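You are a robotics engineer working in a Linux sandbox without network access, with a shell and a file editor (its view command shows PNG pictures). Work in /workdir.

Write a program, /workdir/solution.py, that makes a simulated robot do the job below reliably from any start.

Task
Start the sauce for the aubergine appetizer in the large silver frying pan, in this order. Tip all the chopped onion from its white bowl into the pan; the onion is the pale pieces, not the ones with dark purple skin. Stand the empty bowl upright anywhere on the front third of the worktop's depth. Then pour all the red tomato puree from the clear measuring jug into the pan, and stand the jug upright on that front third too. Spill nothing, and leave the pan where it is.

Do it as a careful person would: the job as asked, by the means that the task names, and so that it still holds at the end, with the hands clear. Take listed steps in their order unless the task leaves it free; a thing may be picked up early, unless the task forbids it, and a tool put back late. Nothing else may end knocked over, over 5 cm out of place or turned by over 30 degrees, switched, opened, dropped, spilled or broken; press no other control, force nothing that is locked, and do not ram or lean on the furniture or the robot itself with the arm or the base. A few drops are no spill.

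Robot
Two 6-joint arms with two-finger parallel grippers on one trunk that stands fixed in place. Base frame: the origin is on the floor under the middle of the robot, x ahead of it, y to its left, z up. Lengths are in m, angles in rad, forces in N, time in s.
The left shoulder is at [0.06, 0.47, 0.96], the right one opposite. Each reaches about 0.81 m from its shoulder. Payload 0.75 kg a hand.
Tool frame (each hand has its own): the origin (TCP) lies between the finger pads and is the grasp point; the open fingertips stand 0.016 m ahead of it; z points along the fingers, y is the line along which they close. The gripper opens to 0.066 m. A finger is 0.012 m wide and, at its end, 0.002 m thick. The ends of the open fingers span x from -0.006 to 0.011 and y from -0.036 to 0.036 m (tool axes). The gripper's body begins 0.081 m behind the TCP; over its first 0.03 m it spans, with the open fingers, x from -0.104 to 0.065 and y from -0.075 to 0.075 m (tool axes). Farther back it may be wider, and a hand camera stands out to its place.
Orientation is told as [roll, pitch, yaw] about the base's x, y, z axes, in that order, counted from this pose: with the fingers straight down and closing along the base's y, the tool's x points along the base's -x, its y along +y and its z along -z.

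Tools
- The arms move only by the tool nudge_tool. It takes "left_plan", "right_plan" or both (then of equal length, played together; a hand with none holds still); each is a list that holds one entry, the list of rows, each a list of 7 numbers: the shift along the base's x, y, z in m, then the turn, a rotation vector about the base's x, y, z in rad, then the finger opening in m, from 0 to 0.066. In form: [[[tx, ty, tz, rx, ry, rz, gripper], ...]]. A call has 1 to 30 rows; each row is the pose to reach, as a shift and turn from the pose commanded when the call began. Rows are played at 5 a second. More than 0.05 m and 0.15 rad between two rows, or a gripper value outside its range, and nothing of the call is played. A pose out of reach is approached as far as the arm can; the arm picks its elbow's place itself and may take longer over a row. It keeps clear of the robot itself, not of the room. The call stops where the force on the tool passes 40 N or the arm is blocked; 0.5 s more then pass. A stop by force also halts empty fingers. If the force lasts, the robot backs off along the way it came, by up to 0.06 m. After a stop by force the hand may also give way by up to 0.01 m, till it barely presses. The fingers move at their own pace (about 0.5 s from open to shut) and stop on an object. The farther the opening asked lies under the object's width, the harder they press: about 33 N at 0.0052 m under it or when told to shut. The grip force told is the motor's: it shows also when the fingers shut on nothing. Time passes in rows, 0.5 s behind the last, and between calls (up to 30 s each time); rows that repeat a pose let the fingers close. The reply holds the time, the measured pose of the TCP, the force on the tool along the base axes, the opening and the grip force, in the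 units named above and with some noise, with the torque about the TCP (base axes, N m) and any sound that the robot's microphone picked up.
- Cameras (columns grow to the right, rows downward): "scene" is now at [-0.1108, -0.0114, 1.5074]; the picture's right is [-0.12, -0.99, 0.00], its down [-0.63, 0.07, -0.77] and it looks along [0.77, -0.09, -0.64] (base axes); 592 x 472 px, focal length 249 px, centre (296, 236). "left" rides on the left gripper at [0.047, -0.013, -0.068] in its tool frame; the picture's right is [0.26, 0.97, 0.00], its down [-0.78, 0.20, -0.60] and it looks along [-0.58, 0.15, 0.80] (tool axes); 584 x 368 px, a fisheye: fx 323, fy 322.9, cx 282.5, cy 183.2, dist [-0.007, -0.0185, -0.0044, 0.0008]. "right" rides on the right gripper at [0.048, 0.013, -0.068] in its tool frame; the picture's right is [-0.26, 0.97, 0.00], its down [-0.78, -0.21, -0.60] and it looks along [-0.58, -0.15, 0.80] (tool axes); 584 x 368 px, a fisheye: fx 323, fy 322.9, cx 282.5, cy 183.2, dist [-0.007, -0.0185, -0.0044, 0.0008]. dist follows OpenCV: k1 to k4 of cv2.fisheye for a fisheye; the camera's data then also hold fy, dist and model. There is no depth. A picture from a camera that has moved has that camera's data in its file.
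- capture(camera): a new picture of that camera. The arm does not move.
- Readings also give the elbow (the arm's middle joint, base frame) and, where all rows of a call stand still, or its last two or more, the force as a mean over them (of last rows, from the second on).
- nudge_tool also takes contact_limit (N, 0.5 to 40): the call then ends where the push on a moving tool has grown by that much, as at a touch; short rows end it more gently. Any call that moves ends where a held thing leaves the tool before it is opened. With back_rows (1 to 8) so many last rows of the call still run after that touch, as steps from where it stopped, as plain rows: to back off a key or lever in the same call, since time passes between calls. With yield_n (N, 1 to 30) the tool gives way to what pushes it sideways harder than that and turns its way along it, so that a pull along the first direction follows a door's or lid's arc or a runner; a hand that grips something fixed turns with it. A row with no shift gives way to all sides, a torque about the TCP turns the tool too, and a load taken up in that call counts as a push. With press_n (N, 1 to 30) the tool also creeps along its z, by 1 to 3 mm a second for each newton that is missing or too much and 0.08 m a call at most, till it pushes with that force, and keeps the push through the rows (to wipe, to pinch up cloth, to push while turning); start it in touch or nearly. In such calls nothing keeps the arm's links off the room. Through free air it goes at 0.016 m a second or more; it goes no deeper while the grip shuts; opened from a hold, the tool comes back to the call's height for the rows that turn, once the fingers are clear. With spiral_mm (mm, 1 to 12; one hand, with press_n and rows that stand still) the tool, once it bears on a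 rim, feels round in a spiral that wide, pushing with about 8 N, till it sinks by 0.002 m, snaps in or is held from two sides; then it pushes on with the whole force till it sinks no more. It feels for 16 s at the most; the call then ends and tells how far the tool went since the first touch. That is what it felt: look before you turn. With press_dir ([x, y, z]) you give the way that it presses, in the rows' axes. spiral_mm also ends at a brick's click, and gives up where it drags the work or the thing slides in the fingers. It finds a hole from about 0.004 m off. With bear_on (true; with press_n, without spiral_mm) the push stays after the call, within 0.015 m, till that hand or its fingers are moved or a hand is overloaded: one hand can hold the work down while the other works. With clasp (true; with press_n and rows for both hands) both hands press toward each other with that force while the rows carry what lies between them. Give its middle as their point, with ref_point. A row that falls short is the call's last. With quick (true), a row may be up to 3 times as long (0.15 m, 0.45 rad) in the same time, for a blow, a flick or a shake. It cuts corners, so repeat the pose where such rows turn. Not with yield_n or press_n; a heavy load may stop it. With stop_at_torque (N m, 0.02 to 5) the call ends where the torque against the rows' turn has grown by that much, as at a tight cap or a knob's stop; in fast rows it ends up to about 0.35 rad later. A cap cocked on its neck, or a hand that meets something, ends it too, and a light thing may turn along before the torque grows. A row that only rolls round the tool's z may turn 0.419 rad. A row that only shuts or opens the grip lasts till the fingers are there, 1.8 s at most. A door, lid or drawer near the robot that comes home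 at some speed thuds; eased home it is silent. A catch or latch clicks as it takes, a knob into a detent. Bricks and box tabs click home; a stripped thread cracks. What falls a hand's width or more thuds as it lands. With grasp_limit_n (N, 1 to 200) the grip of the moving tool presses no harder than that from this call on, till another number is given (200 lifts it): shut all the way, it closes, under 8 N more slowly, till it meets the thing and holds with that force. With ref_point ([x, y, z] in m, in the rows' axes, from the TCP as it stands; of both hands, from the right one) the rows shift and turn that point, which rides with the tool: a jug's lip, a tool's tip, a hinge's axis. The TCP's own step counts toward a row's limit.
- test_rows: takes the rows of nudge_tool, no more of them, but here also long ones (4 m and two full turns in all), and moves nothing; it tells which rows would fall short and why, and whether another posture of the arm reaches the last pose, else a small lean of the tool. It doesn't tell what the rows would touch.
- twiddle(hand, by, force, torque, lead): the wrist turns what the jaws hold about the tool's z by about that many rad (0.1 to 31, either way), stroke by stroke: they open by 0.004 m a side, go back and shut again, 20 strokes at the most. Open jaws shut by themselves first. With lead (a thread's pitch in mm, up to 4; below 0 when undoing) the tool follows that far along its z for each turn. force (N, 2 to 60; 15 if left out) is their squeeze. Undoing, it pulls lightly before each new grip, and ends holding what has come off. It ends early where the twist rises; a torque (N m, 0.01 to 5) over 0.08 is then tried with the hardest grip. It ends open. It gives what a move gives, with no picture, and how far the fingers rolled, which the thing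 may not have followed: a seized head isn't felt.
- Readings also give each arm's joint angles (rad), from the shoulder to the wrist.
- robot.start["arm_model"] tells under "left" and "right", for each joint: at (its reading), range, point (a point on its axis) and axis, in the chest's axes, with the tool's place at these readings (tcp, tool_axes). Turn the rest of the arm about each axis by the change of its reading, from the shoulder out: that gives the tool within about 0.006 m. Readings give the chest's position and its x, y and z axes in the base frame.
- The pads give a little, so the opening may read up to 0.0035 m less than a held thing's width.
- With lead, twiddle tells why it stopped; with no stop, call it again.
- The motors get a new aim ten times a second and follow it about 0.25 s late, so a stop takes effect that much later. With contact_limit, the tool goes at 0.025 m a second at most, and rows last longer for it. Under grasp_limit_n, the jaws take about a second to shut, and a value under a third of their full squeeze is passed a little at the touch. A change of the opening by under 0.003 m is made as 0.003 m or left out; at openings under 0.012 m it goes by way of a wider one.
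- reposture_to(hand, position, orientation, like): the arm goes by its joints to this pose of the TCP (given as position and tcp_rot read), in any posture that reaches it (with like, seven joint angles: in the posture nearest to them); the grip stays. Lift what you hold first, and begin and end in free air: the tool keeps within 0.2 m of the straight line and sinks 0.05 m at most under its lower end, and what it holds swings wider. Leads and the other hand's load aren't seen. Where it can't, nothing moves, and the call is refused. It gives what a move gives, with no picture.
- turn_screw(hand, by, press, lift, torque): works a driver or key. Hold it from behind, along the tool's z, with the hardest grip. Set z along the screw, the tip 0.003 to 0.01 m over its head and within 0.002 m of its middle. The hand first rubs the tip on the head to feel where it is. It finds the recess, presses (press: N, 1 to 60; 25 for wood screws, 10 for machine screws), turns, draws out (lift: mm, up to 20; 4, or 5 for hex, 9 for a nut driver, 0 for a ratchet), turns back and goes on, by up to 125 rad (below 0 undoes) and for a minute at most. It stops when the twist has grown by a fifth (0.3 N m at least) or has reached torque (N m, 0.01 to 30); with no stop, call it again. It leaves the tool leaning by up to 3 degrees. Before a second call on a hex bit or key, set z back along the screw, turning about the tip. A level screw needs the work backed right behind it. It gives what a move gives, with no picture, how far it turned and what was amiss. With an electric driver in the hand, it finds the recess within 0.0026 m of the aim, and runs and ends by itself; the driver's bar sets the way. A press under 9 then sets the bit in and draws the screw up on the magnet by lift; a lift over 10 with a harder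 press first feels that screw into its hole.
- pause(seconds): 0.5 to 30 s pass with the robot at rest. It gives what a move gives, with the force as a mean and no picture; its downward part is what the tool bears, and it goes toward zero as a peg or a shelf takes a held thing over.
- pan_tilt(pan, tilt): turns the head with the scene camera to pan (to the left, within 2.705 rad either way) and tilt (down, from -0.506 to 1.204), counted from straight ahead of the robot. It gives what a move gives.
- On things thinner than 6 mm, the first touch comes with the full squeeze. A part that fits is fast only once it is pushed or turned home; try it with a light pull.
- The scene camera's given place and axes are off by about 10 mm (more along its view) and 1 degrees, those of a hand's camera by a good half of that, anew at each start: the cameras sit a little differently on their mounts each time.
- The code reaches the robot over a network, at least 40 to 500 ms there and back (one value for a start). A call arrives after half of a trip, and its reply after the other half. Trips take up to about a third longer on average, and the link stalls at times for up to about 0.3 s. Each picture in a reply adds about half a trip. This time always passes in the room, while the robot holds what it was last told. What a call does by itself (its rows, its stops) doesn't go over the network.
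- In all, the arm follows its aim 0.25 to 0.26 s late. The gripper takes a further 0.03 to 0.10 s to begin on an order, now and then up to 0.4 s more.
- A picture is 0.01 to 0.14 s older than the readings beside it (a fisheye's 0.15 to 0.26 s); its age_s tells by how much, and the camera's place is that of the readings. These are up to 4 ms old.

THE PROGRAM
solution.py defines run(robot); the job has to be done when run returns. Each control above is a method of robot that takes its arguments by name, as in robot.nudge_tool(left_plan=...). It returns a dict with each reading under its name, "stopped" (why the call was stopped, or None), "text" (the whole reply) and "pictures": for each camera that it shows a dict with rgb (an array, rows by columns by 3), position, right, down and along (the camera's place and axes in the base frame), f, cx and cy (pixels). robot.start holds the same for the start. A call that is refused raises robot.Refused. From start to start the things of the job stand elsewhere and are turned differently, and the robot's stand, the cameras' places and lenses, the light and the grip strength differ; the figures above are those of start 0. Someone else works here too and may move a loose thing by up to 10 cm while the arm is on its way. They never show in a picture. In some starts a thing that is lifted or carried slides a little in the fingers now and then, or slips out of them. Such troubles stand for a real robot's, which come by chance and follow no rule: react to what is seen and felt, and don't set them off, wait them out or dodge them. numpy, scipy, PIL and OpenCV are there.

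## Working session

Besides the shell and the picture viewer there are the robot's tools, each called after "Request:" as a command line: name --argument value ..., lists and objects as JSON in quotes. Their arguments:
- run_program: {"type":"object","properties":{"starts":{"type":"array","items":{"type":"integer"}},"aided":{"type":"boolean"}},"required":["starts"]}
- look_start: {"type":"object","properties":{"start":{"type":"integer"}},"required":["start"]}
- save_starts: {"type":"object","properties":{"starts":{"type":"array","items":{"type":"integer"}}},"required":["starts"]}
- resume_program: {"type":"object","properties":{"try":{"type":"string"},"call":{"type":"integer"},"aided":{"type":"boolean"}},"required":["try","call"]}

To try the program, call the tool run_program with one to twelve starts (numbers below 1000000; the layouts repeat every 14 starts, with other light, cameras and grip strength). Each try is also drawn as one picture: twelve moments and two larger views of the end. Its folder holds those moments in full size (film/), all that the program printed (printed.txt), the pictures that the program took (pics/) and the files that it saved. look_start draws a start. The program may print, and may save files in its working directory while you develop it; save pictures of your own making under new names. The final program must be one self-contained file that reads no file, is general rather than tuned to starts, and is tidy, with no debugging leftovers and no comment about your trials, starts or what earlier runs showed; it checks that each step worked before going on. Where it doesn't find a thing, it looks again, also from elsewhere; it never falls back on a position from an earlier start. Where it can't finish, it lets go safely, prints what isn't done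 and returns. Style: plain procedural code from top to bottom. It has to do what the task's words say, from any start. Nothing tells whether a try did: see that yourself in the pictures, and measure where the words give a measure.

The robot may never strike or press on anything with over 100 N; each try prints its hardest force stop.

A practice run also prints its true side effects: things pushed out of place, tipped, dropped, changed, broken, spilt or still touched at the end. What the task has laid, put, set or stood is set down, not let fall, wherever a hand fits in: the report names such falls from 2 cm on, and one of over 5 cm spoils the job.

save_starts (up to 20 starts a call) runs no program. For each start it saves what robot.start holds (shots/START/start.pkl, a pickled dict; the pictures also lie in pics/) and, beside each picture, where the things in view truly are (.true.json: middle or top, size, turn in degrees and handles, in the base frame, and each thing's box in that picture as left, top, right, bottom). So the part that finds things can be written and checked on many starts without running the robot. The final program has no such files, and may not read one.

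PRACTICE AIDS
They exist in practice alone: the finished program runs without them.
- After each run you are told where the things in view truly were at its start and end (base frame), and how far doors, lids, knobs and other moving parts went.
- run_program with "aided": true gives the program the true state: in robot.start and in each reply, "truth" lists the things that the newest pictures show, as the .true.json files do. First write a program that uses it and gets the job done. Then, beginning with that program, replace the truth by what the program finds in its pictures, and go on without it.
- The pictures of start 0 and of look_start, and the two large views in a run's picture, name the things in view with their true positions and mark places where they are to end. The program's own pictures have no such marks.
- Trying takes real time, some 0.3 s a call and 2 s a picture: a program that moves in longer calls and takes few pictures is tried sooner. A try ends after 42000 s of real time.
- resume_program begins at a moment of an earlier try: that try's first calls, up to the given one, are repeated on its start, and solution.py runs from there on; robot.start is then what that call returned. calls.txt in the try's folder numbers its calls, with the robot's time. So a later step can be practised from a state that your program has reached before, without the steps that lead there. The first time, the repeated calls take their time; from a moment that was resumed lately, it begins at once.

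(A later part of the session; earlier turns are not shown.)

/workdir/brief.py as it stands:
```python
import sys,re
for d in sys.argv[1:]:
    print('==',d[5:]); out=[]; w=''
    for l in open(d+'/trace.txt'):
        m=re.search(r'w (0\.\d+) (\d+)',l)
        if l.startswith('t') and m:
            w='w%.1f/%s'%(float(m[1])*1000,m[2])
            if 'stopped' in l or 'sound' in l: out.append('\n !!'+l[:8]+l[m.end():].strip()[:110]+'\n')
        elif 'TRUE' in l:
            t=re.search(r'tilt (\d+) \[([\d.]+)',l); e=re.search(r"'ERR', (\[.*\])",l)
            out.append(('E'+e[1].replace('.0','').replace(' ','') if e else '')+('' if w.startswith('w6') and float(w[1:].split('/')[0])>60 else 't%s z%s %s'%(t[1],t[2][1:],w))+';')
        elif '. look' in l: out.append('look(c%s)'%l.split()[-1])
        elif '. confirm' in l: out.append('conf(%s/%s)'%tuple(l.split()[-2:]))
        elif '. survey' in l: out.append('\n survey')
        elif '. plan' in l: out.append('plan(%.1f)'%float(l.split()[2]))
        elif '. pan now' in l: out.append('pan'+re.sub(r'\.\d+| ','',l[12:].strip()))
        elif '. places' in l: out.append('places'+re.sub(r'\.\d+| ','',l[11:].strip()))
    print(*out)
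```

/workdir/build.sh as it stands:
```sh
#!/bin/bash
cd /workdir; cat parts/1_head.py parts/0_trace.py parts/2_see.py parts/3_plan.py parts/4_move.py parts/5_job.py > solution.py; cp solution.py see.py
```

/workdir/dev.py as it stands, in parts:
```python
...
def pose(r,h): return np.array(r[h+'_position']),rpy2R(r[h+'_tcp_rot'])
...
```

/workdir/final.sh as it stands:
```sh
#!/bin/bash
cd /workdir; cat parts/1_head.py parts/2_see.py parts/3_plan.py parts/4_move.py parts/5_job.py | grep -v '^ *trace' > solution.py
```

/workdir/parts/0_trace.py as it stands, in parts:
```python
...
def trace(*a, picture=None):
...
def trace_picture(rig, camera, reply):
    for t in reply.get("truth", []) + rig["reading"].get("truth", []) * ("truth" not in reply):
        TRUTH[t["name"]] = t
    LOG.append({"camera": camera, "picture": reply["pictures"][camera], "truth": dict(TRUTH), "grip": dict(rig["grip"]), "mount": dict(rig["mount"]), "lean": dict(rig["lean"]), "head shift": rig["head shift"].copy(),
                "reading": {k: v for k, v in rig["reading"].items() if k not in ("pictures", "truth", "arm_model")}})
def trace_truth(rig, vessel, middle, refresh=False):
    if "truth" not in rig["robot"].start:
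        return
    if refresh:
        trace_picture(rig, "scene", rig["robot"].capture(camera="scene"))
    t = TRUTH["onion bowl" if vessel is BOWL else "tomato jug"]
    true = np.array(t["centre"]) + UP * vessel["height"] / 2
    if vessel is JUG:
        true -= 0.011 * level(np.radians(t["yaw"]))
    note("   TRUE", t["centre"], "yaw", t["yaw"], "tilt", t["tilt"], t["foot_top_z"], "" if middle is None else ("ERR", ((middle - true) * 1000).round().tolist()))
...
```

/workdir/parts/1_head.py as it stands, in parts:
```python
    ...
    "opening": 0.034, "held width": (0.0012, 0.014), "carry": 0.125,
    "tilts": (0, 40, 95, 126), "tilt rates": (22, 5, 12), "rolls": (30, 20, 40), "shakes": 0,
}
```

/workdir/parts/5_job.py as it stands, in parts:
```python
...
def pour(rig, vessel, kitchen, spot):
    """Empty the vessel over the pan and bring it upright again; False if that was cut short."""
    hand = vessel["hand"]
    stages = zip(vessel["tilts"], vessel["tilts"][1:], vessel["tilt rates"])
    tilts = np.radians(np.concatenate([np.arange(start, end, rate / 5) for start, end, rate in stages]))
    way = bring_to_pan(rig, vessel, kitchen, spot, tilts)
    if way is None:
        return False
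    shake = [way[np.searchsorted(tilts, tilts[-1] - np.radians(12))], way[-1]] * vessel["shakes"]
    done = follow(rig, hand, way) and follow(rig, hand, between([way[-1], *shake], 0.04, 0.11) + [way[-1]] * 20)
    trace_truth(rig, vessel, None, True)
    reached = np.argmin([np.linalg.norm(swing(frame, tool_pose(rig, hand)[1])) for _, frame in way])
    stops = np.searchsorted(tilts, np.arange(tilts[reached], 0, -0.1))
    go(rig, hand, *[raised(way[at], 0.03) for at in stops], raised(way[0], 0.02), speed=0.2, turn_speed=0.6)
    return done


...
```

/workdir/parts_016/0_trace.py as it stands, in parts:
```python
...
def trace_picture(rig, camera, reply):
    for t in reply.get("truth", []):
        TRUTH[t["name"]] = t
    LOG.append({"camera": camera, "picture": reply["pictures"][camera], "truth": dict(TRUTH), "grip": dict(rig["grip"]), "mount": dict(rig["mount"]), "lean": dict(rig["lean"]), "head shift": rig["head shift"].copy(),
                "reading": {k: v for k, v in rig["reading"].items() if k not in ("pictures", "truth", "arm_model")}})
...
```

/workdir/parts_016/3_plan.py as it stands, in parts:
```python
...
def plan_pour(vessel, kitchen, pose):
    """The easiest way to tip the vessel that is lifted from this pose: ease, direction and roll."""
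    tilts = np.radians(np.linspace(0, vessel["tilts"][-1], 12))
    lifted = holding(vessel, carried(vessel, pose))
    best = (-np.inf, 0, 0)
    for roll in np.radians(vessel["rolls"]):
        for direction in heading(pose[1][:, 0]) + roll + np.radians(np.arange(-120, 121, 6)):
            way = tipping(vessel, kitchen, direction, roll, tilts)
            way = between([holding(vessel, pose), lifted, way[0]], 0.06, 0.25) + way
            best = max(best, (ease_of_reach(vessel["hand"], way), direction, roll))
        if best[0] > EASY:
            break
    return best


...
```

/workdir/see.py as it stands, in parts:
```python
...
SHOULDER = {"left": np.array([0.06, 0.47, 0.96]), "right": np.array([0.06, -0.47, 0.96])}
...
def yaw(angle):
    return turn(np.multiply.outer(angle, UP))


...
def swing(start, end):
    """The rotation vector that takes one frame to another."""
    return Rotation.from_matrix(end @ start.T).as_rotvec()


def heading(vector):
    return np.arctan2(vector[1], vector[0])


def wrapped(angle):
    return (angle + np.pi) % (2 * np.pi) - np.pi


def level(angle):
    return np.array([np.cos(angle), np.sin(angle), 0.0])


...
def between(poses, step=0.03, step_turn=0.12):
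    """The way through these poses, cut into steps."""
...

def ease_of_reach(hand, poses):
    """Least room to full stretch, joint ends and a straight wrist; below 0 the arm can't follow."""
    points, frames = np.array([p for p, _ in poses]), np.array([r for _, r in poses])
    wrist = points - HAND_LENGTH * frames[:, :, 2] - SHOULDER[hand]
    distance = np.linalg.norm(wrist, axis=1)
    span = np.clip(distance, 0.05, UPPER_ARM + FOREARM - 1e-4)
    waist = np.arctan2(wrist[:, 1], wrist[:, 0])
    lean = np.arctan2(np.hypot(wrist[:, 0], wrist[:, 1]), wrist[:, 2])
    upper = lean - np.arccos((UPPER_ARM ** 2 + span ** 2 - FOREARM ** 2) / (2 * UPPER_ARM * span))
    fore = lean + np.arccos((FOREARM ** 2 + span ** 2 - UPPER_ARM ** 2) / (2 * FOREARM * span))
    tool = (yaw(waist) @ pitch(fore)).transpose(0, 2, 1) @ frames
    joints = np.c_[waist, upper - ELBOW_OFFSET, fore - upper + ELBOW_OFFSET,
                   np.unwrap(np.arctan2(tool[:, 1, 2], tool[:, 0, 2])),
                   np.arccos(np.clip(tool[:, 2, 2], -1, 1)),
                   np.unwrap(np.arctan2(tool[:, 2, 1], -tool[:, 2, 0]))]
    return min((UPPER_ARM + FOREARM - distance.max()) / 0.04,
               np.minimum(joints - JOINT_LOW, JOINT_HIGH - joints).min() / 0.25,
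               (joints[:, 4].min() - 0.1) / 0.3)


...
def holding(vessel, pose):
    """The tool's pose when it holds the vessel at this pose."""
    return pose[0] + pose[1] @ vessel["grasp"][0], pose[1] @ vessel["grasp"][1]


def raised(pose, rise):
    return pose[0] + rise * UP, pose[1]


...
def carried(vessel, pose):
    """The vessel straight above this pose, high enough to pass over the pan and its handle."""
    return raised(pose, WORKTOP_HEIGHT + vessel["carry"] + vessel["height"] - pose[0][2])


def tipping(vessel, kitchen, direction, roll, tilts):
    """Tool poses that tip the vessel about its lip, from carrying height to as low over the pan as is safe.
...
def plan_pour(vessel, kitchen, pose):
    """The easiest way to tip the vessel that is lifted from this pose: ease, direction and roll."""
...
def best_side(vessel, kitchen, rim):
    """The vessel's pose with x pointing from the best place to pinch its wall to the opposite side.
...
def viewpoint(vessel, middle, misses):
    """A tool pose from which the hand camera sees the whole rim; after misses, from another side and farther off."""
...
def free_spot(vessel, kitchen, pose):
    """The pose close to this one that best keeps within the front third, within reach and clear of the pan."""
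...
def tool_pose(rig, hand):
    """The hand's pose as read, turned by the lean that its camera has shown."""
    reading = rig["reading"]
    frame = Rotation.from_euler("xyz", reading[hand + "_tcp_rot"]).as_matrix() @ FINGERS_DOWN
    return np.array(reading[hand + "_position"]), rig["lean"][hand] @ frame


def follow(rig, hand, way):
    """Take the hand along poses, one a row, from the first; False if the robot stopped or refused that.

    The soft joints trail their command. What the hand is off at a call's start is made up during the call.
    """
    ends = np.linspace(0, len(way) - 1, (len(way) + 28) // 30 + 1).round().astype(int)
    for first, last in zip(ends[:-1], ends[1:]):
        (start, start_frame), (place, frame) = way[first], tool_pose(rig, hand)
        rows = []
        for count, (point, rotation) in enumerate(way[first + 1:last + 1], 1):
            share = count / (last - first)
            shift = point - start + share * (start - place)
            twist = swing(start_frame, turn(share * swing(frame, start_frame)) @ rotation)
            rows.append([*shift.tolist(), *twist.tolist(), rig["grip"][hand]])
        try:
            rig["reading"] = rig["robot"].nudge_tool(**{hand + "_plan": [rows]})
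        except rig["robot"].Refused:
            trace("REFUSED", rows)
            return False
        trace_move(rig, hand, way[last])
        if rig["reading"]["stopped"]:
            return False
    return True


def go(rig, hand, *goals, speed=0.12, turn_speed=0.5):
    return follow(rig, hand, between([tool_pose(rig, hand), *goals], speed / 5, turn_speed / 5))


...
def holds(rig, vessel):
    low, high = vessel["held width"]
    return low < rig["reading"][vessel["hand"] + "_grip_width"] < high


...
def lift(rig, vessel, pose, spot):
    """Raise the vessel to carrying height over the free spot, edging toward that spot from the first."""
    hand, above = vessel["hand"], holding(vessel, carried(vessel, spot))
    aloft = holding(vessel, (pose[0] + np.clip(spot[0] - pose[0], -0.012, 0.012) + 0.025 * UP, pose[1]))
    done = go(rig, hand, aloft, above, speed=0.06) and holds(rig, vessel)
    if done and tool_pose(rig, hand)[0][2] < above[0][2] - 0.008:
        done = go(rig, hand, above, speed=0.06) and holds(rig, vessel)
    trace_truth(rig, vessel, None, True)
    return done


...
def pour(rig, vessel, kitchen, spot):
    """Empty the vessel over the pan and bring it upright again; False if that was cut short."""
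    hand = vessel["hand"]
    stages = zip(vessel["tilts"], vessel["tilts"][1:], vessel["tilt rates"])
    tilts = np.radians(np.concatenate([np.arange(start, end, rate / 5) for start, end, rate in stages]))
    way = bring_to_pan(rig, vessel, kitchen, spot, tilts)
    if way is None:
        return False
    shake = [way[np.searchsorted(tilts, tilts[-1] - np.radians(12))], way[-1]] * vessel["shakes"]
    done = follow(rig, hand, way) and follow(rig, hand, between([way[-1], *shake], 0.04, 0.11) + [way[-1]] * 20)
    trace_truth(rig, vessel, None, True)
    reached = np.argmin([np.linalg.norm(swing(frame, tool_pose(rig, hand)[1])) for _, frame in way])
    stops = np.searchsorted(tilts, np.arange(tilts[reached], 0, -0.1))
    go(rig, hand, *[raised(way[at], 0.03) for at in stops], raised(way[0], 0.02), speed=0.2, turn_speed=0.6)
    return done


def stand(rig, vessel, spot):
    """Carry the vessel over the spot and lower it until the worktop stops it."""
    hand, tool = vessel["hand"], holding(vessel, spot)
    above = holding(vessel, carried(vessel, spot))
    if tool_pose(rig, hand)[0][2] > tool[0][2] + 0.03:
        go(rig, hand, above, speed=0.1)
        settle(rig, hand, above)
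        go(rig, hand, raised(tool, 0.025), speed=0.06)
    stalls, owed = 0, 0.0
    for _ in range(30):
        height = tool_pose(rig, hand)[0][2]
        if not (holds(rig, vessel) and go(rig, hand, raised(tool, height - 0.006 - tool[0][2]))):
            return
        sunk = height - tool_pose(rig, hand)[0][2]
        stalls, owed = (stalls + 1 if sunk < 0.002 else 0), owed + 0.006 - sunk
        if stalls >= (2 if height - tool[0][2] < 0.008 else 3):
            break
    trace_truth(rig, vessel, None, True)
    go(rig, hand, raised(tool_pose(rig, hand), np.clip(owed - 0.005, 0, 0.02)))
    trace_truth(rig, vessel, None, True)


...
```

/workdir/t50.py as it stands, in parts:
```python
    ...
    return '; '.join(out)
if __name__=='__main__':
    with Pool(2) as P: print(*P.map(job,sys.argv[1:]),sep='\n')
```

```bash
cd /workdir; python3 - <<'E'
import glob,re,numpy as np
rows=[]
for d in sorted(glob.glob('runs/01[459]_*')):
    R=[]
    for l in open(d+'/trace.txt'):
        m=re.match(r't([\d.]+) (\w) \[([^\]]*)\] err.* F \[([^\]]*)\] q \[([^\]]*)\] w ([\d.]+)',l)
        if m: R.append((float(m[1]),m[2],np.array(m[3].split(),float),np.linalg.norm(np.array(m[4].split(),float)),float(m[5].split()[2]),float(m[6])))
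    out=[d[5:]]
    for h in 'lr':
        X=[r for r in R if r[1]==h]; b=max(X,key=lambda r:r[3])
        out.append('%s maxF %2.0f (q3 %.1f z %.2f w%2.0f) minq3 %.1f'%(h,b[3],b[4],b[2][2],b[5]*1000,min(r[4] for r in X)))
        rows+=[(r[4],r[3]) for r in X if r[2][2]>1.02]
    print(*out)
rows=np.array(rows)
for q in np.arange(0.4,1.7,0.1):
    f=rows[abs(rows[:,0]-q)<0.01,1]
    if len(f): print('%.1f n%d med %.0f max %.0f'%(q,len(f),np.median(f),f.max()),end='; ')
E
echo; grep "^t" runs/019_start117/trace.txt | sed -n '/ r /p' | cut -c1-118 | sed 's/err.*F/F/' | sed -n '3,20p;28,50p'
```

```text
014_start17 l maxF 27 (q3 1.3 z 1.02 w 4) minq3 0.9 r maxF 27 (q3 0.8 z 1.08 w66) minq3 0.7
014_start21 l maxF 35 (q3 0.8 z 1.02 w 4) minq3 0.8 r maxF 32 (q3 0.8 z 1.11 w66) minq3 0.7
014_start32 l maxF 28 (q3 1.0 z 1.07 w 4) minq3 1.0 r maxF 31 (q3 0.9 z 1.08 w66) minq3 0.9
014_start34 l maxF 27 (q3 1.0 z 1.07 w 3) minq3 1.0 r maxF 29 (q3 0.9 z 1.08 w66) minq3 0.9
014_start37 l maxF 28 (q3 1.2 z 1.04 w 6) minq3 1.1 r maxF 23 (q3 1.2 z 1.07 w66) minq3 1.1
015_start14 l maxF 32 (q3 0.9 z 1.07 w 4) minq3 0.9 r maxF 34 (q3 0.5 z 1.12 w 4) minq3 0.5
015_start28 l maxF 27 (q3 1.3 z 1.05 w 3) minq3 1.2 r maxF 31 (q3 0.8 z 1.10 w 7) minq3 0.2
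015_start29 l maxF 27 (q3 1.0 z 1.07 w 3) minq3 1.0 r maxF 29 (q3 0.9 z 1.10 w66) minq3 0.8
015_start30 l maxF 26 (q3 1.3 z 1.03 w 4) minq3 1.3 r maxF 22 (q3 1.0 z 1.10 w66) minq3 1.0
015_start31 l maxF 27 (q3 1.2 z 1.05 w 7) minq3 1.1 r maxF 26 (q3 0.8 z 1.08 w66) minq3 0.7
015_start33 l maxF 28 (q3 1.2 z 1.05 w 6) minq3 1.0 r maxF 35 (q3 0.6 z 1.11 w 6) minq3 0.6
015_start35 l maxF 30 (q3 1.0 z 1.05 w 5) minq3 0.7 r maxF 34 (q3 0.8 z 1.09 w66) minq3 0.7
015_start36 l maxF 20 (q3 1.5 z 1.04 w 6) minq3 1.4 r maxF 28 (q3 0.9 z 1.09 w66) minq3 0.9
015_start38 l maxF 28 (q3 0.9 z 1.07 w 5) minq3 0.9 r maxF 33 (q3 0.7 z 1.10 w66) minq3 0.7
015_start39 l maxF 29 (q3 0.9 z 1.07 w 4) minq3 0.9 r maxF 30 (q3 0.7 z 1.10 w66) minq3 0.7
015_start40 l maxF 27 (q3 0.9 z 1.07 w 6) minq3 0.9 r maxF 24 (q3 1.2 z 1.08 w 6) minq3 0.9
015_start41 l maxF 23 (q3 1.5 z 1.05 w 3) minq3 1.3 r maxF 25 (q3 0.9 z 1.11 w66) minq3 0.9
019_start115 l maxF 30 (q3 0.9 z 1.07 w 4) minq3 0.9 r maxF 27 (q3 0.8 z 1.10 w66) minq3 0.7
019_start117 l maxF 28 (q3 1.2 z 1.05 w 6) minq3 1.1 r maxF 37 (q3 0.8 z 1.10 w 6) minq3 0.6
019_start123 l maxF 23 (q3 1.0 z 1.07 w 3) minq3 1.0 r maxF 31 (q3 0.7 z 1.10 w66) minq3 0.7
0.5 n1 med 34 max 34; 0.6 n2 med 31 max 35; 0.7 n18 med 26 max 35; 0.8 n43 med 27 max 37; 0.9 n52 med 25 max 33; 1.0 n50 med 23 max 30; 1.1 n38 med 19 max 27; 1.2 n70 med 20 max 28; 1.3 n67 med 11 max 28; 1.4 n74 med 13 max 24; 1.5 n52 med 13 max 23; 1.6 n45 med 14 max 23; 
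t98.2 r [ 0.547 -0.267  1.04 ] F [10  6  3] q [ 0.7  0.4  1.3 -0.8  1.2  1.5] w 0.0659 0 
t99.4 r [ 0.544 -0.268  1.015] F [10  8  4] q [ 0.7  0.4  1.4 -0.8  1.2  1.6] w 0.0659 0 
t101.8 r [ 0.543 -0.268  1.011] F [-2 -4 -4] q [ 0.7  0.4  1.4 -0.9  1.2  1.6] w 0.034 0 
t102.8 r [ 0.55  -0.279  1.012] F [-16 -11  -4] q [ 0.6  0.4  1.4 -0.8  1.2  1.5] w 0.034 0 
t103.6 r [ 0.552 -0.278  1.002] F [-15 -12  -3] q [ 0.6  0.4  1.4 -0.8  1.2  1.5] w 0.034 0 
t105.2 r [ 0.57  -0.29   0.977] F [-16  -9  -2] q [ 0.6  0.5  1.4 -0.8  1.1  1.5] w 0.034 0 
t106.4 r [ 0.585 -0.298  0.965] F [-18  -9   0] q [ 0.6  0.5  1.4 -0.8  1.1  1.5] w 0.034 0 
t108.0 r [ 0.587 -0.299  0.966] F [-9 -5  4] q [ 0.6  0.5  1.4 -0.8  1.1  1.5] w 0.007 33 
t111.2 r [ 0.622 -0.296  1.081] F [-26 -15 -14] q [ 0.5  0.6  0.8 -0.7  1.4  1.2] w 0.0068 33 
t112.0 r [ 0.621 -0.297  1.082] F [-21 -13 -14] q [ 0.5  0.6  0.8 -0.7  1.4  1.2] w 0.0068 33 
t115.3 r [ 0.594 -0.124  1.104] F [-23 -19 -14] q [ 0.7  0.6  0.8 -0.3  1.1  0.5] w 0.0068 3
t121.4 r [ 0.575 -0.092  1.074] F [3 1 3] q [ 0.9  0.6  1.2 -1.5  1.   1. ] w 0.0065 33 
t127.0 r [ 0.55  -0.069  1.049] F [3 3 4] q [ 1.   0.8  1.3 -2.   1.2  1. ] w 0.0065 33 
t132.8 r [ 0.502 -0.011  1.084] F [2 4 3] q [ 1.   0.9  1.3 -2.6  1.5  0.8] w 0.0063 33 
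t137.4 r [ 0.504 -0.016  1.078] F [0 1 1] q [ 1.   0.9  1.3 -2.6  1.5  0.8] w 0.0063 33 
t144.0 r [ 0.598 -0.115  1.096] F [-18 -16 -10] q [ 0.7  0.7  0.6 -0.3  1.2  0.5] w 0.006
t145.2 r [ 0.603 -0.137  1.07 ] F [-25 -20 -14] q [ 0.7  0.7  0.7 -0.4  1.2  0.6] w 0.006
t149.2 r [ 0.621 -0.291  1.068] F [ -5  -2 -11] q [ 0.5  0.6  0.8 -0.7  1.4  1.1] w 0.006
t157.8 r [ 0.621 -0.298  0.992] F [-1  1  3] q [ 0.5  0.6  1.1 -0.8  1.2  1.4] w 0.0061 34 
t158.6 r [ 0.619 -0.298  0.983] F [6 4 4] q [ 0.5  0.6  1.2 -0.8  1.1  1.4] w 0.0061 33 
t159.4 r [ 0.62  -0.298  0.979] F [5 3 5] q [ 0.5  0.6  1.2 -0.8  1.1  1.4] w 0.0061 33 
t160.2 r [ 0.62  -0.299  0.975] F [4 2 6] q [ 0.5  0.6  1.2 -0.8  1.1  1.4] w 0.0061 33 
t161.1 r [ 0.619 -0.3    0.968] F [4 2 5] q [ 0.5  0.6  1.2 -0.8  1.1  1.4] w 0.0061 33 
t161.9 r [ 0.621 -0.3    0.967] F [ 4  3 10] q [ 0.5  0.6  1.2 -0.8  1.1  1.5] w 0.0063 33 
t162.8 r [ 0.622 -0.299  0.967] F [ 9  5 14] q [ 0.5  0.6  1.2 -0.8  1.1  1.5] w 0.0061 33 
t163.8 r [ 0.618 -0.299  0.968] F [-18 -12  -5] q [ 0.5  0.6  1.2 -0.8  1.1  1.4] w 0.0061 3
t165.5 r [ 0.618 -0.299  0.97 ] F [-16 -10  -3] q [ 0.5  0.6  1.2 -0.8  1.1  1.4] w 0.034 0 
t167.7 r [ 0.587 -0.274  1.02 ] F [ 0 -2 -9] q [ 0.6  0.5  1.1 -0.8  1.3  1.4] w 0.034 0 
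t169.8 r [ 0.545 -0.241  1.099] F [-25 -13 -15] q [ 0.5  0.5  0.8 -0.2  1.6  0.6] w 0.0659 0
t170.8 r [ 0.547 -0.242  1.078] F [2 3 8] q [ 0.5  0.5  0.8 -0.2  1.6  0.6] w 0.0659 0 
t176.6 r [ 0.364 -0.554  1.155] F [11 -5  7] q [-0.7 -0.6  2.1  1.   1.  -1.2] w 0.0659 0 
```

```bash
cd /workdir; cat > t51.py <<'E'
import sys,types,numpy as np
from multiprocessing import Pool
src=open('see.py').read()
def variant(reps):
    x=src
    for a,b in reps:
        assert a in x,a; x=x.replace(a,b)
    m=types.ModuleType('v'); exec(x,m.__dict__); m.trace=lambda *a,**k:None; return m
def q3(s,h,poses):
    d=max(np.linalg.norm(p-0.2*r[:,2]-s.SHOULDER[h]) for p,r in poses)
    return '%2.0f'%(1000*(0.606-d))
CASES=[(0.45,0.0,0.501,0.284),(0.5,0.0,0.557,0.284),(0.5,-0.05,0.567,0.223),(0.55,0.0,0.58,0.273),(0.55,-0.05,0.618,0.218),(0.565,0.01,0.63,0.22)]
def job(a):
    reps,(px,py,bx,by)=a; s=variant(reps)
    k={'pan':np.array([px,py,0.92]),'edge':np.array([px-0.093,0,0.815]),'inward':s.level(0),'handle':s.level(-np.pi/2)}
    out=['%.2f %5.2f'%(px,py)]
    for V,rim in ((s.BOWL,(np.array([bx,by,0.928]),np.eye(3))),(s.JUG,(np.array([px+0.065,py-0.282+0.011,0.979]),s.yaw(np.pi/2)))):
        h=V['hand']; pose=s.best_side(V,k,rim); spot=s.free_spot(V,k,pose); e,d,r=s.plan_pour(V,k,spot)
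        way=s.tipping(V,k,d,r,np.radians(np.linspace(0,125,25))); side=s.heading(pose[1][:,0])
        vp=s.viewpoint(V,rim[0],0)
        out.append('| look %s dip%2.0f grasp %s lift %s way %s back %s ease %.2f side %4.0f dir %4.0f roll %3.0f'%(q3(s,h,[vp]),np.degrees(np.arcsin(-vp[1][2,2])),q3(s,h,[s.holding(V,pose)]),q3(s,h,[s.holding(V,s.carried(V,spot))]),q3(s,h,way),q3(s,h,[s.raised(w,0.03) for w in way]),e,np.degrees(side),np.degrees(d),np.degrees(r))+(' spout %2.0f mv %s'%(np.degrees(s.wrapped(np.pi/2-side)),((spot[0]-pose[0])[:2]*1000).round()) if V is s.JUG else ''))
    return ' '.join(out)
if __name__=='__main__':
    with Pool(2) as P:
        for sc in sys.argv[1:]:
            print(sc); print(*P.map(job,[([('distance.max()) / 0.04','distance.max()) / '+sc)] if sc!='now' else [],c) for c in CASES]),sep='\n')
E
OMP_NUM_THREADS=1 python3 t51.py 0.04 0.08
```

```text
0.04
0.45  0.00 | look 142 dip80 grasp 221 lift 181 way 135 back 122 ease 1.26 side -120 dir -138 roll -30 | look 52 dip80 grasp 178 lift 108 way 89 back 73 ease 2.03 side   50 dir  134 roll  30 spout 40 mv [20.  0.]
0.50  0.00 | look 100 dip80 grasp 242 lift 200 way 51 back 50 ease 0.84 side  -70 dir -112 roll -30 | look 38 dip80 grasp 140 lift 73 way 58 back 43 ease 1.45 side   50 dir  134 roll  30 spout 40 mv [20.  0.]
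0.50 -0.05 | look 72 dip80 grasp 150 lift 125 way 78 back 74 ease 1.39 side -120 dir -132 roll -30 | look 28 dip80 grasp 165 lift 94 way 78 back 60 ease 1.91 side   50 dir  122 roll  30 spout 40 mv [20.  0.]
0.55  0.00 | look 79 dip80 grasp 169 lift 134 way 66 back 66 ease 1.14 side -110 dir -122 roll -30 | look 32 dip72 grasp 100 lift 36 way 24 back 10 ease 0.61 side   50 dir  134 roll  30 spout 40 mv [20.  0.]
0.55 -0.05 | look 31 dip80 grasp 124 lift 101 way 44 back 32 ease 1.04 side -110 dir -134 roll -30 | look 31 dip80 grasp 123 lift 56 way 46 back 29 ease 1.28 side   50 dir  128 roll  30 spout 40 mv [20.  0.]
0.56  0.01 | look 68 dip72 grasp 152 lift 139 way 29 back 28 ease 0.40 side  -80 dir -108 roll -40 | look 44 dip72 grasp 83 lift 20 way 12 back -4 ease 0.30 side   50 dir  118 roll  20 spout 40 mv [20.  0.]
0.08
0.45  0.00 | look 142 dip80 grasp 221 lift 181 way 135 back 122 ease 1.26 side -120 dir -138 roll -30 | look 52 dip80 grasp 178 lift 108 way 89 back 73 ease 1.12 side   50 dir  134 roll  30 spout 40 mv [20.  0.]
0.50  0.00 | look 100 dip80 grasp 193 lift 155 way 110 back 108 ease 1.11 side -110 dir -128 roll -30 | look 57 dip80 grasp 140 lift 73 way 58 back 43 ease 0.73 side   50 dir  134 roll  30 spout 40 mv [20.  0.]
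0.50 -0.05 | look 72 dip80 grasp 174 lift 147 way 65 back 64 ease 0.79 side -110 dir -128 roll -30 | look 51 dip80 grasp 165 lift 94 way 85 back 69 ease 1.07 side   50 dir  134 roll  30 spout 40 mv [20.  0.]
0.55  0.00 | look 79 dip80 grasp 169 lift 134 way 84 back 71 ease 1.04 side -110 dir -128 roll -30 | look 58 dip72 grasp 100 lift 36 way 27 back 11 ease 0.34 side   50 dir  118 roll  20 spout 40 mv [20.  0.]
0.55 -0.05 | look 77 dip72 grasp 162 lift 136 way 53 back 41 ease 0.66 side  -80 dir -132 roll -40 | look 71 dip72 grasp 123 lift 56 way 46 back 29 ease 0.64 side   50 dir  128 roll  30 spout 40 mv [20.  0.]
0.56  0.01 | look 68 dip72 grasp 132 lift 114 way 75 back 73 ease 0.77 side -100 dir -124 roll -30 | look 49 dip64 grasp 83 lift 24 way 12 back -4 ease 0.15 side   50 dir  118 roll  20 spout 40 mv [ 20. -10.]
```

```bash
cd /workdir; grep -h "\. plan" runs/01[459]_*/trace.txt | awk '{printf "%s/%s ", $3,$5}'; echo; python3 - <<'E'
from t51 import *
s=variant([])
for px,py in ((0.55,0.0),(0.565,0.01)):
    k={'pan':np.array([px,py,0.92]),'edge':np.array([px-0.093,0,0.815]),'inward':s.level(0),'handle':s.level(-np.pi/2)}
    T=np.radians(np.arange(0,126,9))
    for d,r in ((134,30),(118,20),(150,30)):
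        way=s.tipping(s.JUG,k,np.radians(d),np.radians(r),T)
        print(px,d,r,'margin',*[q3(s,'right',[w]) for w in way],'ease %.2f'%s.ease_of_reach('right',way))
    print('z',*['%.0f'%(1000*(w[0][2]-0.86)) for w in way])
E
```

```text
0.708/-30.0 2.064/30.0 0.864/-30.0 1.527/30.0 0.882/-30.0 1.442/30.0 0.866/-30.0 1.564/30.0 1.487/-30.0 1.892/30.0 0.746/-30.0 0.569/20.0 1.245/-30.0 0.654/30.0 0.815/-30.0 1.392/30.0 1.15/-30.0 1.822/30.0 1.623/-30.0 1.993/30.0 1.246/-30.0 0.677/30.0 0.998/-30.0 1.177/30.0 1.252/-30.0 1.948/30.0 0.672/-30.0 2.048/30.0 0.66/-30.0 1.419/30.0 0.699/-30.0 1.449/30.0 1.339/-30.0 1.486/30.0 0.738/-30.0 1.958/30.0 1.662/-30.0 0.625/30.0 0.606/-30.0 1.364/30.0 
0.55 134 30 margin 24 31 38 47 56 66 72 78 82 84 84 84 84 85 ease 0.61
0.55 118 20 margin 27 29 30 31 35 40 41 43 44 45 44 41 40 40 ease 0.68
0.55 150 30 margin  1 14 27 41 57 73 86 97 106 111 113 114 115 114 ease 0.02
z 230 230 232 230 224 215 211 203 193 186 197 205 211 215
0.565 134 30 margin  8 15 21 30 40 49 56 61 66 67 67 67 68 68 ease 0.21
0.565 118 20 margin 12 13 14 15 19 24 25 27 28 28 28 25 24 24 ease 0.30
0.565 150 30 margin -15 -3 10 25 41 56 69 80 88 94 96 97 97 97 ease -0.39
z 230 230 232 230 224 215 211 203 193 186 197 205 211 215
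```

```bash
cd /workdir; cp -r parts parts_018; python3 - <<'E'
def sub(f,a,b):
    s=open('parts/'+f).read(); assert s.count(a)==1,(f,a,s.count(a)); open('parts/'+f,'w').write(s.replace(a,b))
sub('1_head.py','"tilts": (0, 40, 95, 126)','"tilts": (15, 40, 95, 126)')
sub('3_plan.py','np.linspace(0, vessel["tilts"][-1], 12)','np.linspace(vessel["tilts"][0], vessel["tilts"][-1], 12)')
sub('5_job.py','np.arange(tilts[reached], 0, -0.1)','np.arange(tilts[reached], tilts[0], -0.1)')
E
./build.sh; cp solution_018.py solution.py; sed -i 's/np.linspace(0,125,25)/np.linspace(V["tilts"][0],125,25)/' t51.py; OMP_NUM_THREADS=1 python3 t51.py 0.06 | sed 's/ease //g'
```

```text
0.06
0.45  0.00 | look 142 dip80 grasp 221 lift 181 way 135 back 122 1.26 side -120 dir -138 roll -30 | look 52 dip80 grasp 178 lift 108 way 98 back 82 1.63 side   50 dir  134 roll  30 spout 40 mv [20.  0.]
0.50  0.00 | look 100 dip80 grasp 242 lift 200 way 51 back 50 0.84 side  -70 dir -112 roll -30 | look 38 dip80 grasp 140 lift 73 way 68 back 53 1.13 side   50 dir  134 roll  30 spout 40 mv [20.  0.]
0.50 -0.05 | look 72 dip80 grasp 174 lift 147 way 65 back 64 0.79 side -110 dir -128 roll -30 | look 51 dip80 grasp 165 lift 94 way 98 back 82 1.57 side   50 dir  134 roll  30 spout 40 mv [20.  0.]
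0.55  0.00 | look 79 dip80 grasp 169 lift 134 way 84 back 71 1.14 side -110 dir -128 roll -30 | look 58 dip72 grasp 100 lift 36 way 36 back 22 0.59 side   50 dir  134 roll  30 spout 40 mv [20.  0.]
0.55 -0.05 | look 77 dip72 grasp 124 lift 101 way 44 back 32 0.73 side -110 dir -134 roll -30 | look 44 dip72 grasp 123 lift 56 way 59 back 45 0.93 side   50 dir  140 roll  30 spout 40 mv [20.  0.]
0.56  0.01 | look 68 dip72 grasp 152 lift 139 way 29 back 28 0.40 side  -80 dir -108 roll -40 | look 44 dip72 grasp 83 lift 20 way 19 back  6 0.32 side   50 dir  134 roll  30 spout 40 mv [20.  0.]
```

```bash
cd /workdir; python3 - <<'E'
def sub(f,a,b):
    s=open('parts/'+f).read(); assert s.count(a)==1,(f,a,s.count(a)); open('parts/'+f,'w').write(s.replace(a,b))
sub('1_head.py','distance.max()) / 0.04','distance.max()) / 0.06')
sub('1_head.py','''def ease_of_reach(''','''def nearest(way, pose):
    """The index of the pose on this way that is most like the given one."""
    return np.argmin([np.linalg.norm(p - pose[0]) + 0.2 * np.linalg.norm(swing(r, pose[1])) for p, r in way])


def ease_of_reach(''')
sub('4_move.py','''def follow(rig, hand, way):
    """Take the hand along poses, one a row, from the first; False if the robot stopped or refused that.

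    The soft joints trail their command. What the hand is off at a call's start is made up during the call.
''','''def follow(rig, hand, way, retries=3):
    """Take the hand along poses, one a row, from the first; False if it doesn't get through.

    The soft joints trail their command. What the hand is off at a call's start is made up during the call.
    At long reach their friction alone can pass the force limit, so after such a stop the hand goes on
    if it has gained ground.
''')
sub('4_move.py','''        if rig["reading"]["stopped"]:
            return False
''','''        stopped, here = rig["reading"]["stopped"], tool_pose(rig, hand)
        if stopped:
            reached = first + nearest(way[first:last + 1], here)
            if "force" not in stopped or reached == 0 or retries == 0:
                return False
            rest = way[reached + 1:] or way[-1:]
            return follow(rig, hand, between([here, rest[0]]) + rest[1:], retries - 1)
''')
sub('5_job.py','''    done = go(rig, hand, aloft, above, speed=0.06) and holds(rig, vessel)
    if done and tool_pose(rig, hand)[0][2] < above[0][2] - 0.008:
        done = go(rig, hand, above, speed=0.06) and holds(rig, vessel)
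    trace_truth(rig, vessel, None, True)
    return done
''','''    if not (go(rig, hand, aloft, above, speed=0.06) and holds(rig, vessel)):
        return False
    if tool_pose(rig, hand)[0][2] < above[0][2] - 0.008:
        go(rig, hand, above, speed=0.06)
    trace_truth(rig, vessel, None, True)
    return holds(rig, vessel)
''')
sub('5_job.py','''    reached = np.argmin([np.linalg.norm(swing(frame, tool_pose(rig, hand)[1])) for _, frame in way])
    stops = np.searchsorted(tilts, np.arange(tilts[reached], tilts[0], -0.1))
''','''    stops = np.searchsorted(tilts, np.arange(tilts[nearest(way, tool_pose(rig, hand))], tilts[0], -0.1))
''')
sub('5_job.py','''        height = tool_pose(rig, hand)[0][2]
        if not (holds(rig, vessel) and go(rig, hand, raised(tool, height - 0.006 - tool[0][2]))):
            return
        sunk = height - tool_pose(rig, hand)[0][2]
        stalls, owed = (stalls + 1 if sunk < 0.002 else 0), owed + 0.006 - sunk
        if stalls >= (2 if height - tool[0][2] < 0.008 else 3):
            break
''','''        gap = tool_pose(rig, hand)[0][2] - tool[0][2]
        stopped = not go(rig, hand, raised(tool, gap - 0.006))
        if not holds(rig, vessel) or stopped and gap < 0.03:
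            return
        sunk = tool[0][2] + gap - tool_pose(rig, hand)[0][2]
        stalls, owed = (stalls + 1 if sunk < 0.002 else 0), owed + 0.006 - sunk
        if gap < 0.03 and stalls >= (2 if gap < 0.008 else 3):
            break
''')
sub('0_trace.py','''    for t in reply.get("truth", []) + rig["reading"].get("truth", []) * ("truth" not in reply):''','''    for t in reply.get("truth", []):''')
sub('0_trace.py','''    if refresh:
''','''    if True:
''')
E
./build.sh; sed -i 's/"tilts": (15, 40, 95, 126)/"tilts": (0, 40, 95, 126)/; s/distance.max()) \/ 0.06/distance.max()) \/ 0.04/' solution.py; diff see.py solution.py; python3 -c "import solution"
```

```text
121c121
<     return min((UPPER_ARM + FOREARM - distance.max()) / 0.06,
---
>     return min((UPPER_ARM + FOREARM - distance.max()) / 0.04,
155c155
<     "tilts": (15, 40, 95, 126), "tilt rates": (22, 5, 12), "rolls": (30, 20, 40), "shakes": 0,
---
>     "tilts": (0, 40, 95, 126), "tilt rates": (22, 5, 12), "rolls": (30, 20, 40), "shakes": 0,
```

Request:
run_program --starts '[117]' --aided true

```text
start 117: the program ran to its end; ended at 180 s after 119 calls; force stops 3, the hardest at 40 N; side effects: none; picture: runs/020_start117/film.png
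truly, at the start (base frame, m): onion bowl middle [0.58, 0.273, 0.895], turned -71.0 degrees; frying pan middle [0.55, -0.103, 0.905], turned -90.0 degrees; tomato jug middle [0.615, -0.282, 0.92], turned -90.0 degrees
truly, at the end (base frame, m): onion bowl middle [0.581, 0.279, 0.895], turned -69.0 degrees; frying pan middle [0.55, -0.103, 0.905], turned -90.0 degrees; worktop top [0.582, 0.264, 0.86], turned -90.0 degrees; tomato jug middle [0.646, -0.27, 0.92], turned -86.0 degrees; oven temperature knob middle [0.432, -0.607, 0.811], turned to 0.0 degrees (shut 0.0, open 250.0); oven mode knob middle [0.432, -0.722, 0.811], turned to 0.0 degrees (shut 0.0, open 120.0); aubergine bowl middle [0.58, 0.8, 0.903], turned -90.0 degrees
truly, parts that move: oven temperature knob turns from 0 (shut) to 250 (open) degrees: 0 at the start, 0 to 0 on the way, 0 at the end; oven mode knob turns from 0 (shut) to 120 (open) degrees: 0 at the start, 0 to 0 on the way, 0 at the end; kitchen scale tare button slides from 0 (shut) to 2 (open) mm: -0 at the start, -0 to -0 on the way, -0 at the end; top narrow drawer slides from 0 (shut) to 380 (open) mm: 0 at the start, 0 to 0 on the way, 0 at the end; second narrow drawer slides from 0 (shut) to 380 (open) mm: 0 at the start, 0 to 0 on the way, 0 at the end
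Done: the bowl and the jug are emptied into the pan and stand on the front third.
```

```bash
cd /workdir; d=$(ls -d runs/*_start117 | tail -1); echo $d; grep -B1 -A4 "stopped" $d/trace.txt | cut -c1-150; python3 brief.py $d; cp solution_018.py solution.py
```

```text
runs/020_start117
   TRUE [0.562, -0.042, 1.083] yaw 106.0 tilt 120 [0.981, 1.185] 
t145.0 r [ 0.601 -0.119  1.094] err [  3   2 -25] [-2  3  0] F [-26 -20 -15] q [ 0.7  0.7  0.6 -0.3  1.2  0.5] w 0.0061 33 stopped in row 27 (right ha
t146.1 r [ 0.602 -0.118  1.09 ] err [  5   3 -29] [-2  2  0] F [-21 -17 -12] q [ 0.7  0.7  0.6 -0.3  1.2  0.5] w 0.0061 33 stopped in row 1 (right han
t147.4 r [ 0.608 -0.146  1.067] err [-12 148 -23] [-1  5 40] F [-25 -20 -12] q [ 0.6  0.7  0.7 -0.4  1.2  0.6] w 0.0061 33 stopped in row 4 (right han
t149.6 r [ 0.621 -0.286  1.081] err [ 0  8 -9] [0 1 1] F [-16 -10 -11] q [ 0.5  0.6  0.8 -0.7  1.4  1.1] w 0.0061 33 
t150.6 r [ 0.624 -0.293  1.08 ] err [  3   1 -10] [0 1 0] F [25 14  7] q [ 0.5  0.6  0.8 -0.7  1.4  1.2] w 0.0061 33 
t151.6 r [ 0.621 -0.295  1.086] err [ 1 -1 -4] [0 0 0] F [31 17  8] q [ 0.5  0.6  0.8 -0.7  1.4  1.2] w 0.0061 33 
t152.3 r [ 0.621 -0.295  1.09 ] err [ 1 -1  0] [0 0 0] F [30 18  7] q [ 0.5  0.6  0.8 -0.7  1.4  1.2] w 0.0061 33 
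== 020_start117

 survey look(c0.531) E[-1,-4,2]; conf(70/73) E[1,6,1]; E[-0,5,1]t1 z.859 w5.5/33; t3 z.957 w5.5/33; plan(1.7) pan[0,-1,0] t6 z.968 w5.5/33; t126 z.958 w5.1/32; t1 z.859 w5.1/33; t0 z.86 w5.1/33; look(c0.0) E[-2,-4,-3]; 
 survey look(c0.505) E[-3,10,0]; conf(71/93) E[-4,7,-0]; E[-5,-0,-3]t4 z.857 w6.5/33; t3 z.973 w6.3/33; plan(0.6) pan[-0,0,0] t4 z.985 w6.3/33; t120 z.981 w6.1/34; 
 !!t145.0 rstopped in row 27 (right hand): the force on the tool passed its limit at 40 N (the readings are from after th
 
 !!t146.1 rstopped in row 1 (right hand): the force on the tool passed its limit at 40 N (the readings are from after the
 
 !!t147.4 rstopped in row 4 (right hand): the force on the tool passed its limit at 40 N (the readings are from after the
 t5 z.858 w6.1/33; t3 z.86 w6.1/33; look(c0.0) E[-2,10,-2]; 
 survey places[2,0,0]-42 
 survey places[16,-6,0]-14
```

```bash
cd /workdir; ./build.sh; ./final.sh; awk 'length>120{print FILENAME": "FNR": "length}' solution.py; python3 -c "import solution"; grep -c trace solution.py; diff solution_018.py solution.py
```

```text
0
100a101,105
> def nearest(way, pose):
>     """The index of the pose on this way that is most like the given one."""
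>     return np.argmin([np.linalg.norm(p - pose[0]) + 0.2 * np.linalg.norm(swing(r, pose[1])) for p, r in way])
> 
> 
116c121
<     return min((UPPER_ARM + FOREARM - distance.max()) / 0.04,
---
>     return min((UPPER_ARM + FOREARM - distance.max()) / 0.06,
150c155
<     "tilts": (0, 40, 95, 126), "tilt rates": (22, 5, 12), "rolls": (30, 20, 40), "shakes": 0,
---
>     "tilts": (15, 40, 95, 126), "tilt rates": (22, 5, 12), "rolls": (30, 20, 40), "shakes": 0,
479c484
<     tilts = np.radians(np.linspace(0, vessel["tilts"][-1], 12))
---
>     tilts = np.radians(np.linspace(vessel["tilts"][0], vessel["tilts"][-1], 12))
560,561c565,566
< def follow(rig, hand, way):
<     """Take the hand along poses, one a row, from the first; False if the robot stopped or refused that.
---
> def follow(rig, hand, way, retries=3):
>     """Take the hand along poses, one a row, from the first; False if it doesn't get through.
563a569,570
>     At long reach their friction alone can pass the force limit, so after such a stop the hand goes on
>     if it has gained ground.
578,579c585,591
<         if rig["reading"]["stopped"]:
<             return False
---
>         stopped, here = rig["reading"]["stopped"], tool_pose(rig, hand)
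>         if stopped:
>             reached = first + nearest(way[first:last + 1], here)
>             if "force" not in stopped or reached == 0 or retries == 0:
>                 return False
>             rest = way[reached + 1:] or way[-1:]
>             return follow(rig, hand, between([here, rest[0]]) + rest[1:], retries - 1)
744,747c756,760
<     done = go(rig, hand, aloft, above, speed=0.06) and holds(rig, vessel)
<     if done and tool_pose(rig, hand)[0][2] < above[0][2] - 0.008:
<         done = go(rig, hand, above, speed=0.06) and holds(rig, vessel)
<     return done
---
>     if not (go(rig, hand, aloft, above, speed=0.06) and holds(rig, vessel)):
>         return False
>     if tool_pose(rig, hand)[0][2] < above[0][2] - 0.008:
>         go(rig, hand, above, speed=0.06)
>     return holds(rig, vessel)
774,775c787
<     reached = np.argmin([np.linalg.norm(swing(frame, tool_pose(rig, hand)[1])) for _, frame in way])
<     stops = np.searchsorted(tilts, np.arange(tilts[reached], 0, -0.1))
---
>     stops = np.searchsorted(tilts, np.arange(tilts[nearest(way, tool_pose(rig, hand))], tilts[0], -0.1))
790,791c802,804
<         height = tool_pose(rig, hand)[0][2]
<         if not (holds(rig, vessel) and go(rig, hand, raised(tool, height - 0.006 - tool[0][2]))):
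---
>         gap = tool_pose(rig, hand)[0][2] - tool[0][2]
>         stopped = not go(rig, hand, raised(tool, gap - 0.006))
>         if not holds(rig, vessel) or stopped and gap < 0.03:
793c806
<         sunk = height - tool_pose(rig, hand)[0][2]
---
>         sunk = tool[0][2] + gap - tool_pose(rig, hand)[0][2]
795c808
<         if stalls >= (2 if height - tool[0][2] < 0.008 else 3):
---
>         if gap < 0.03 and stalls >= (2 if gap < 0.008 else 3):
```

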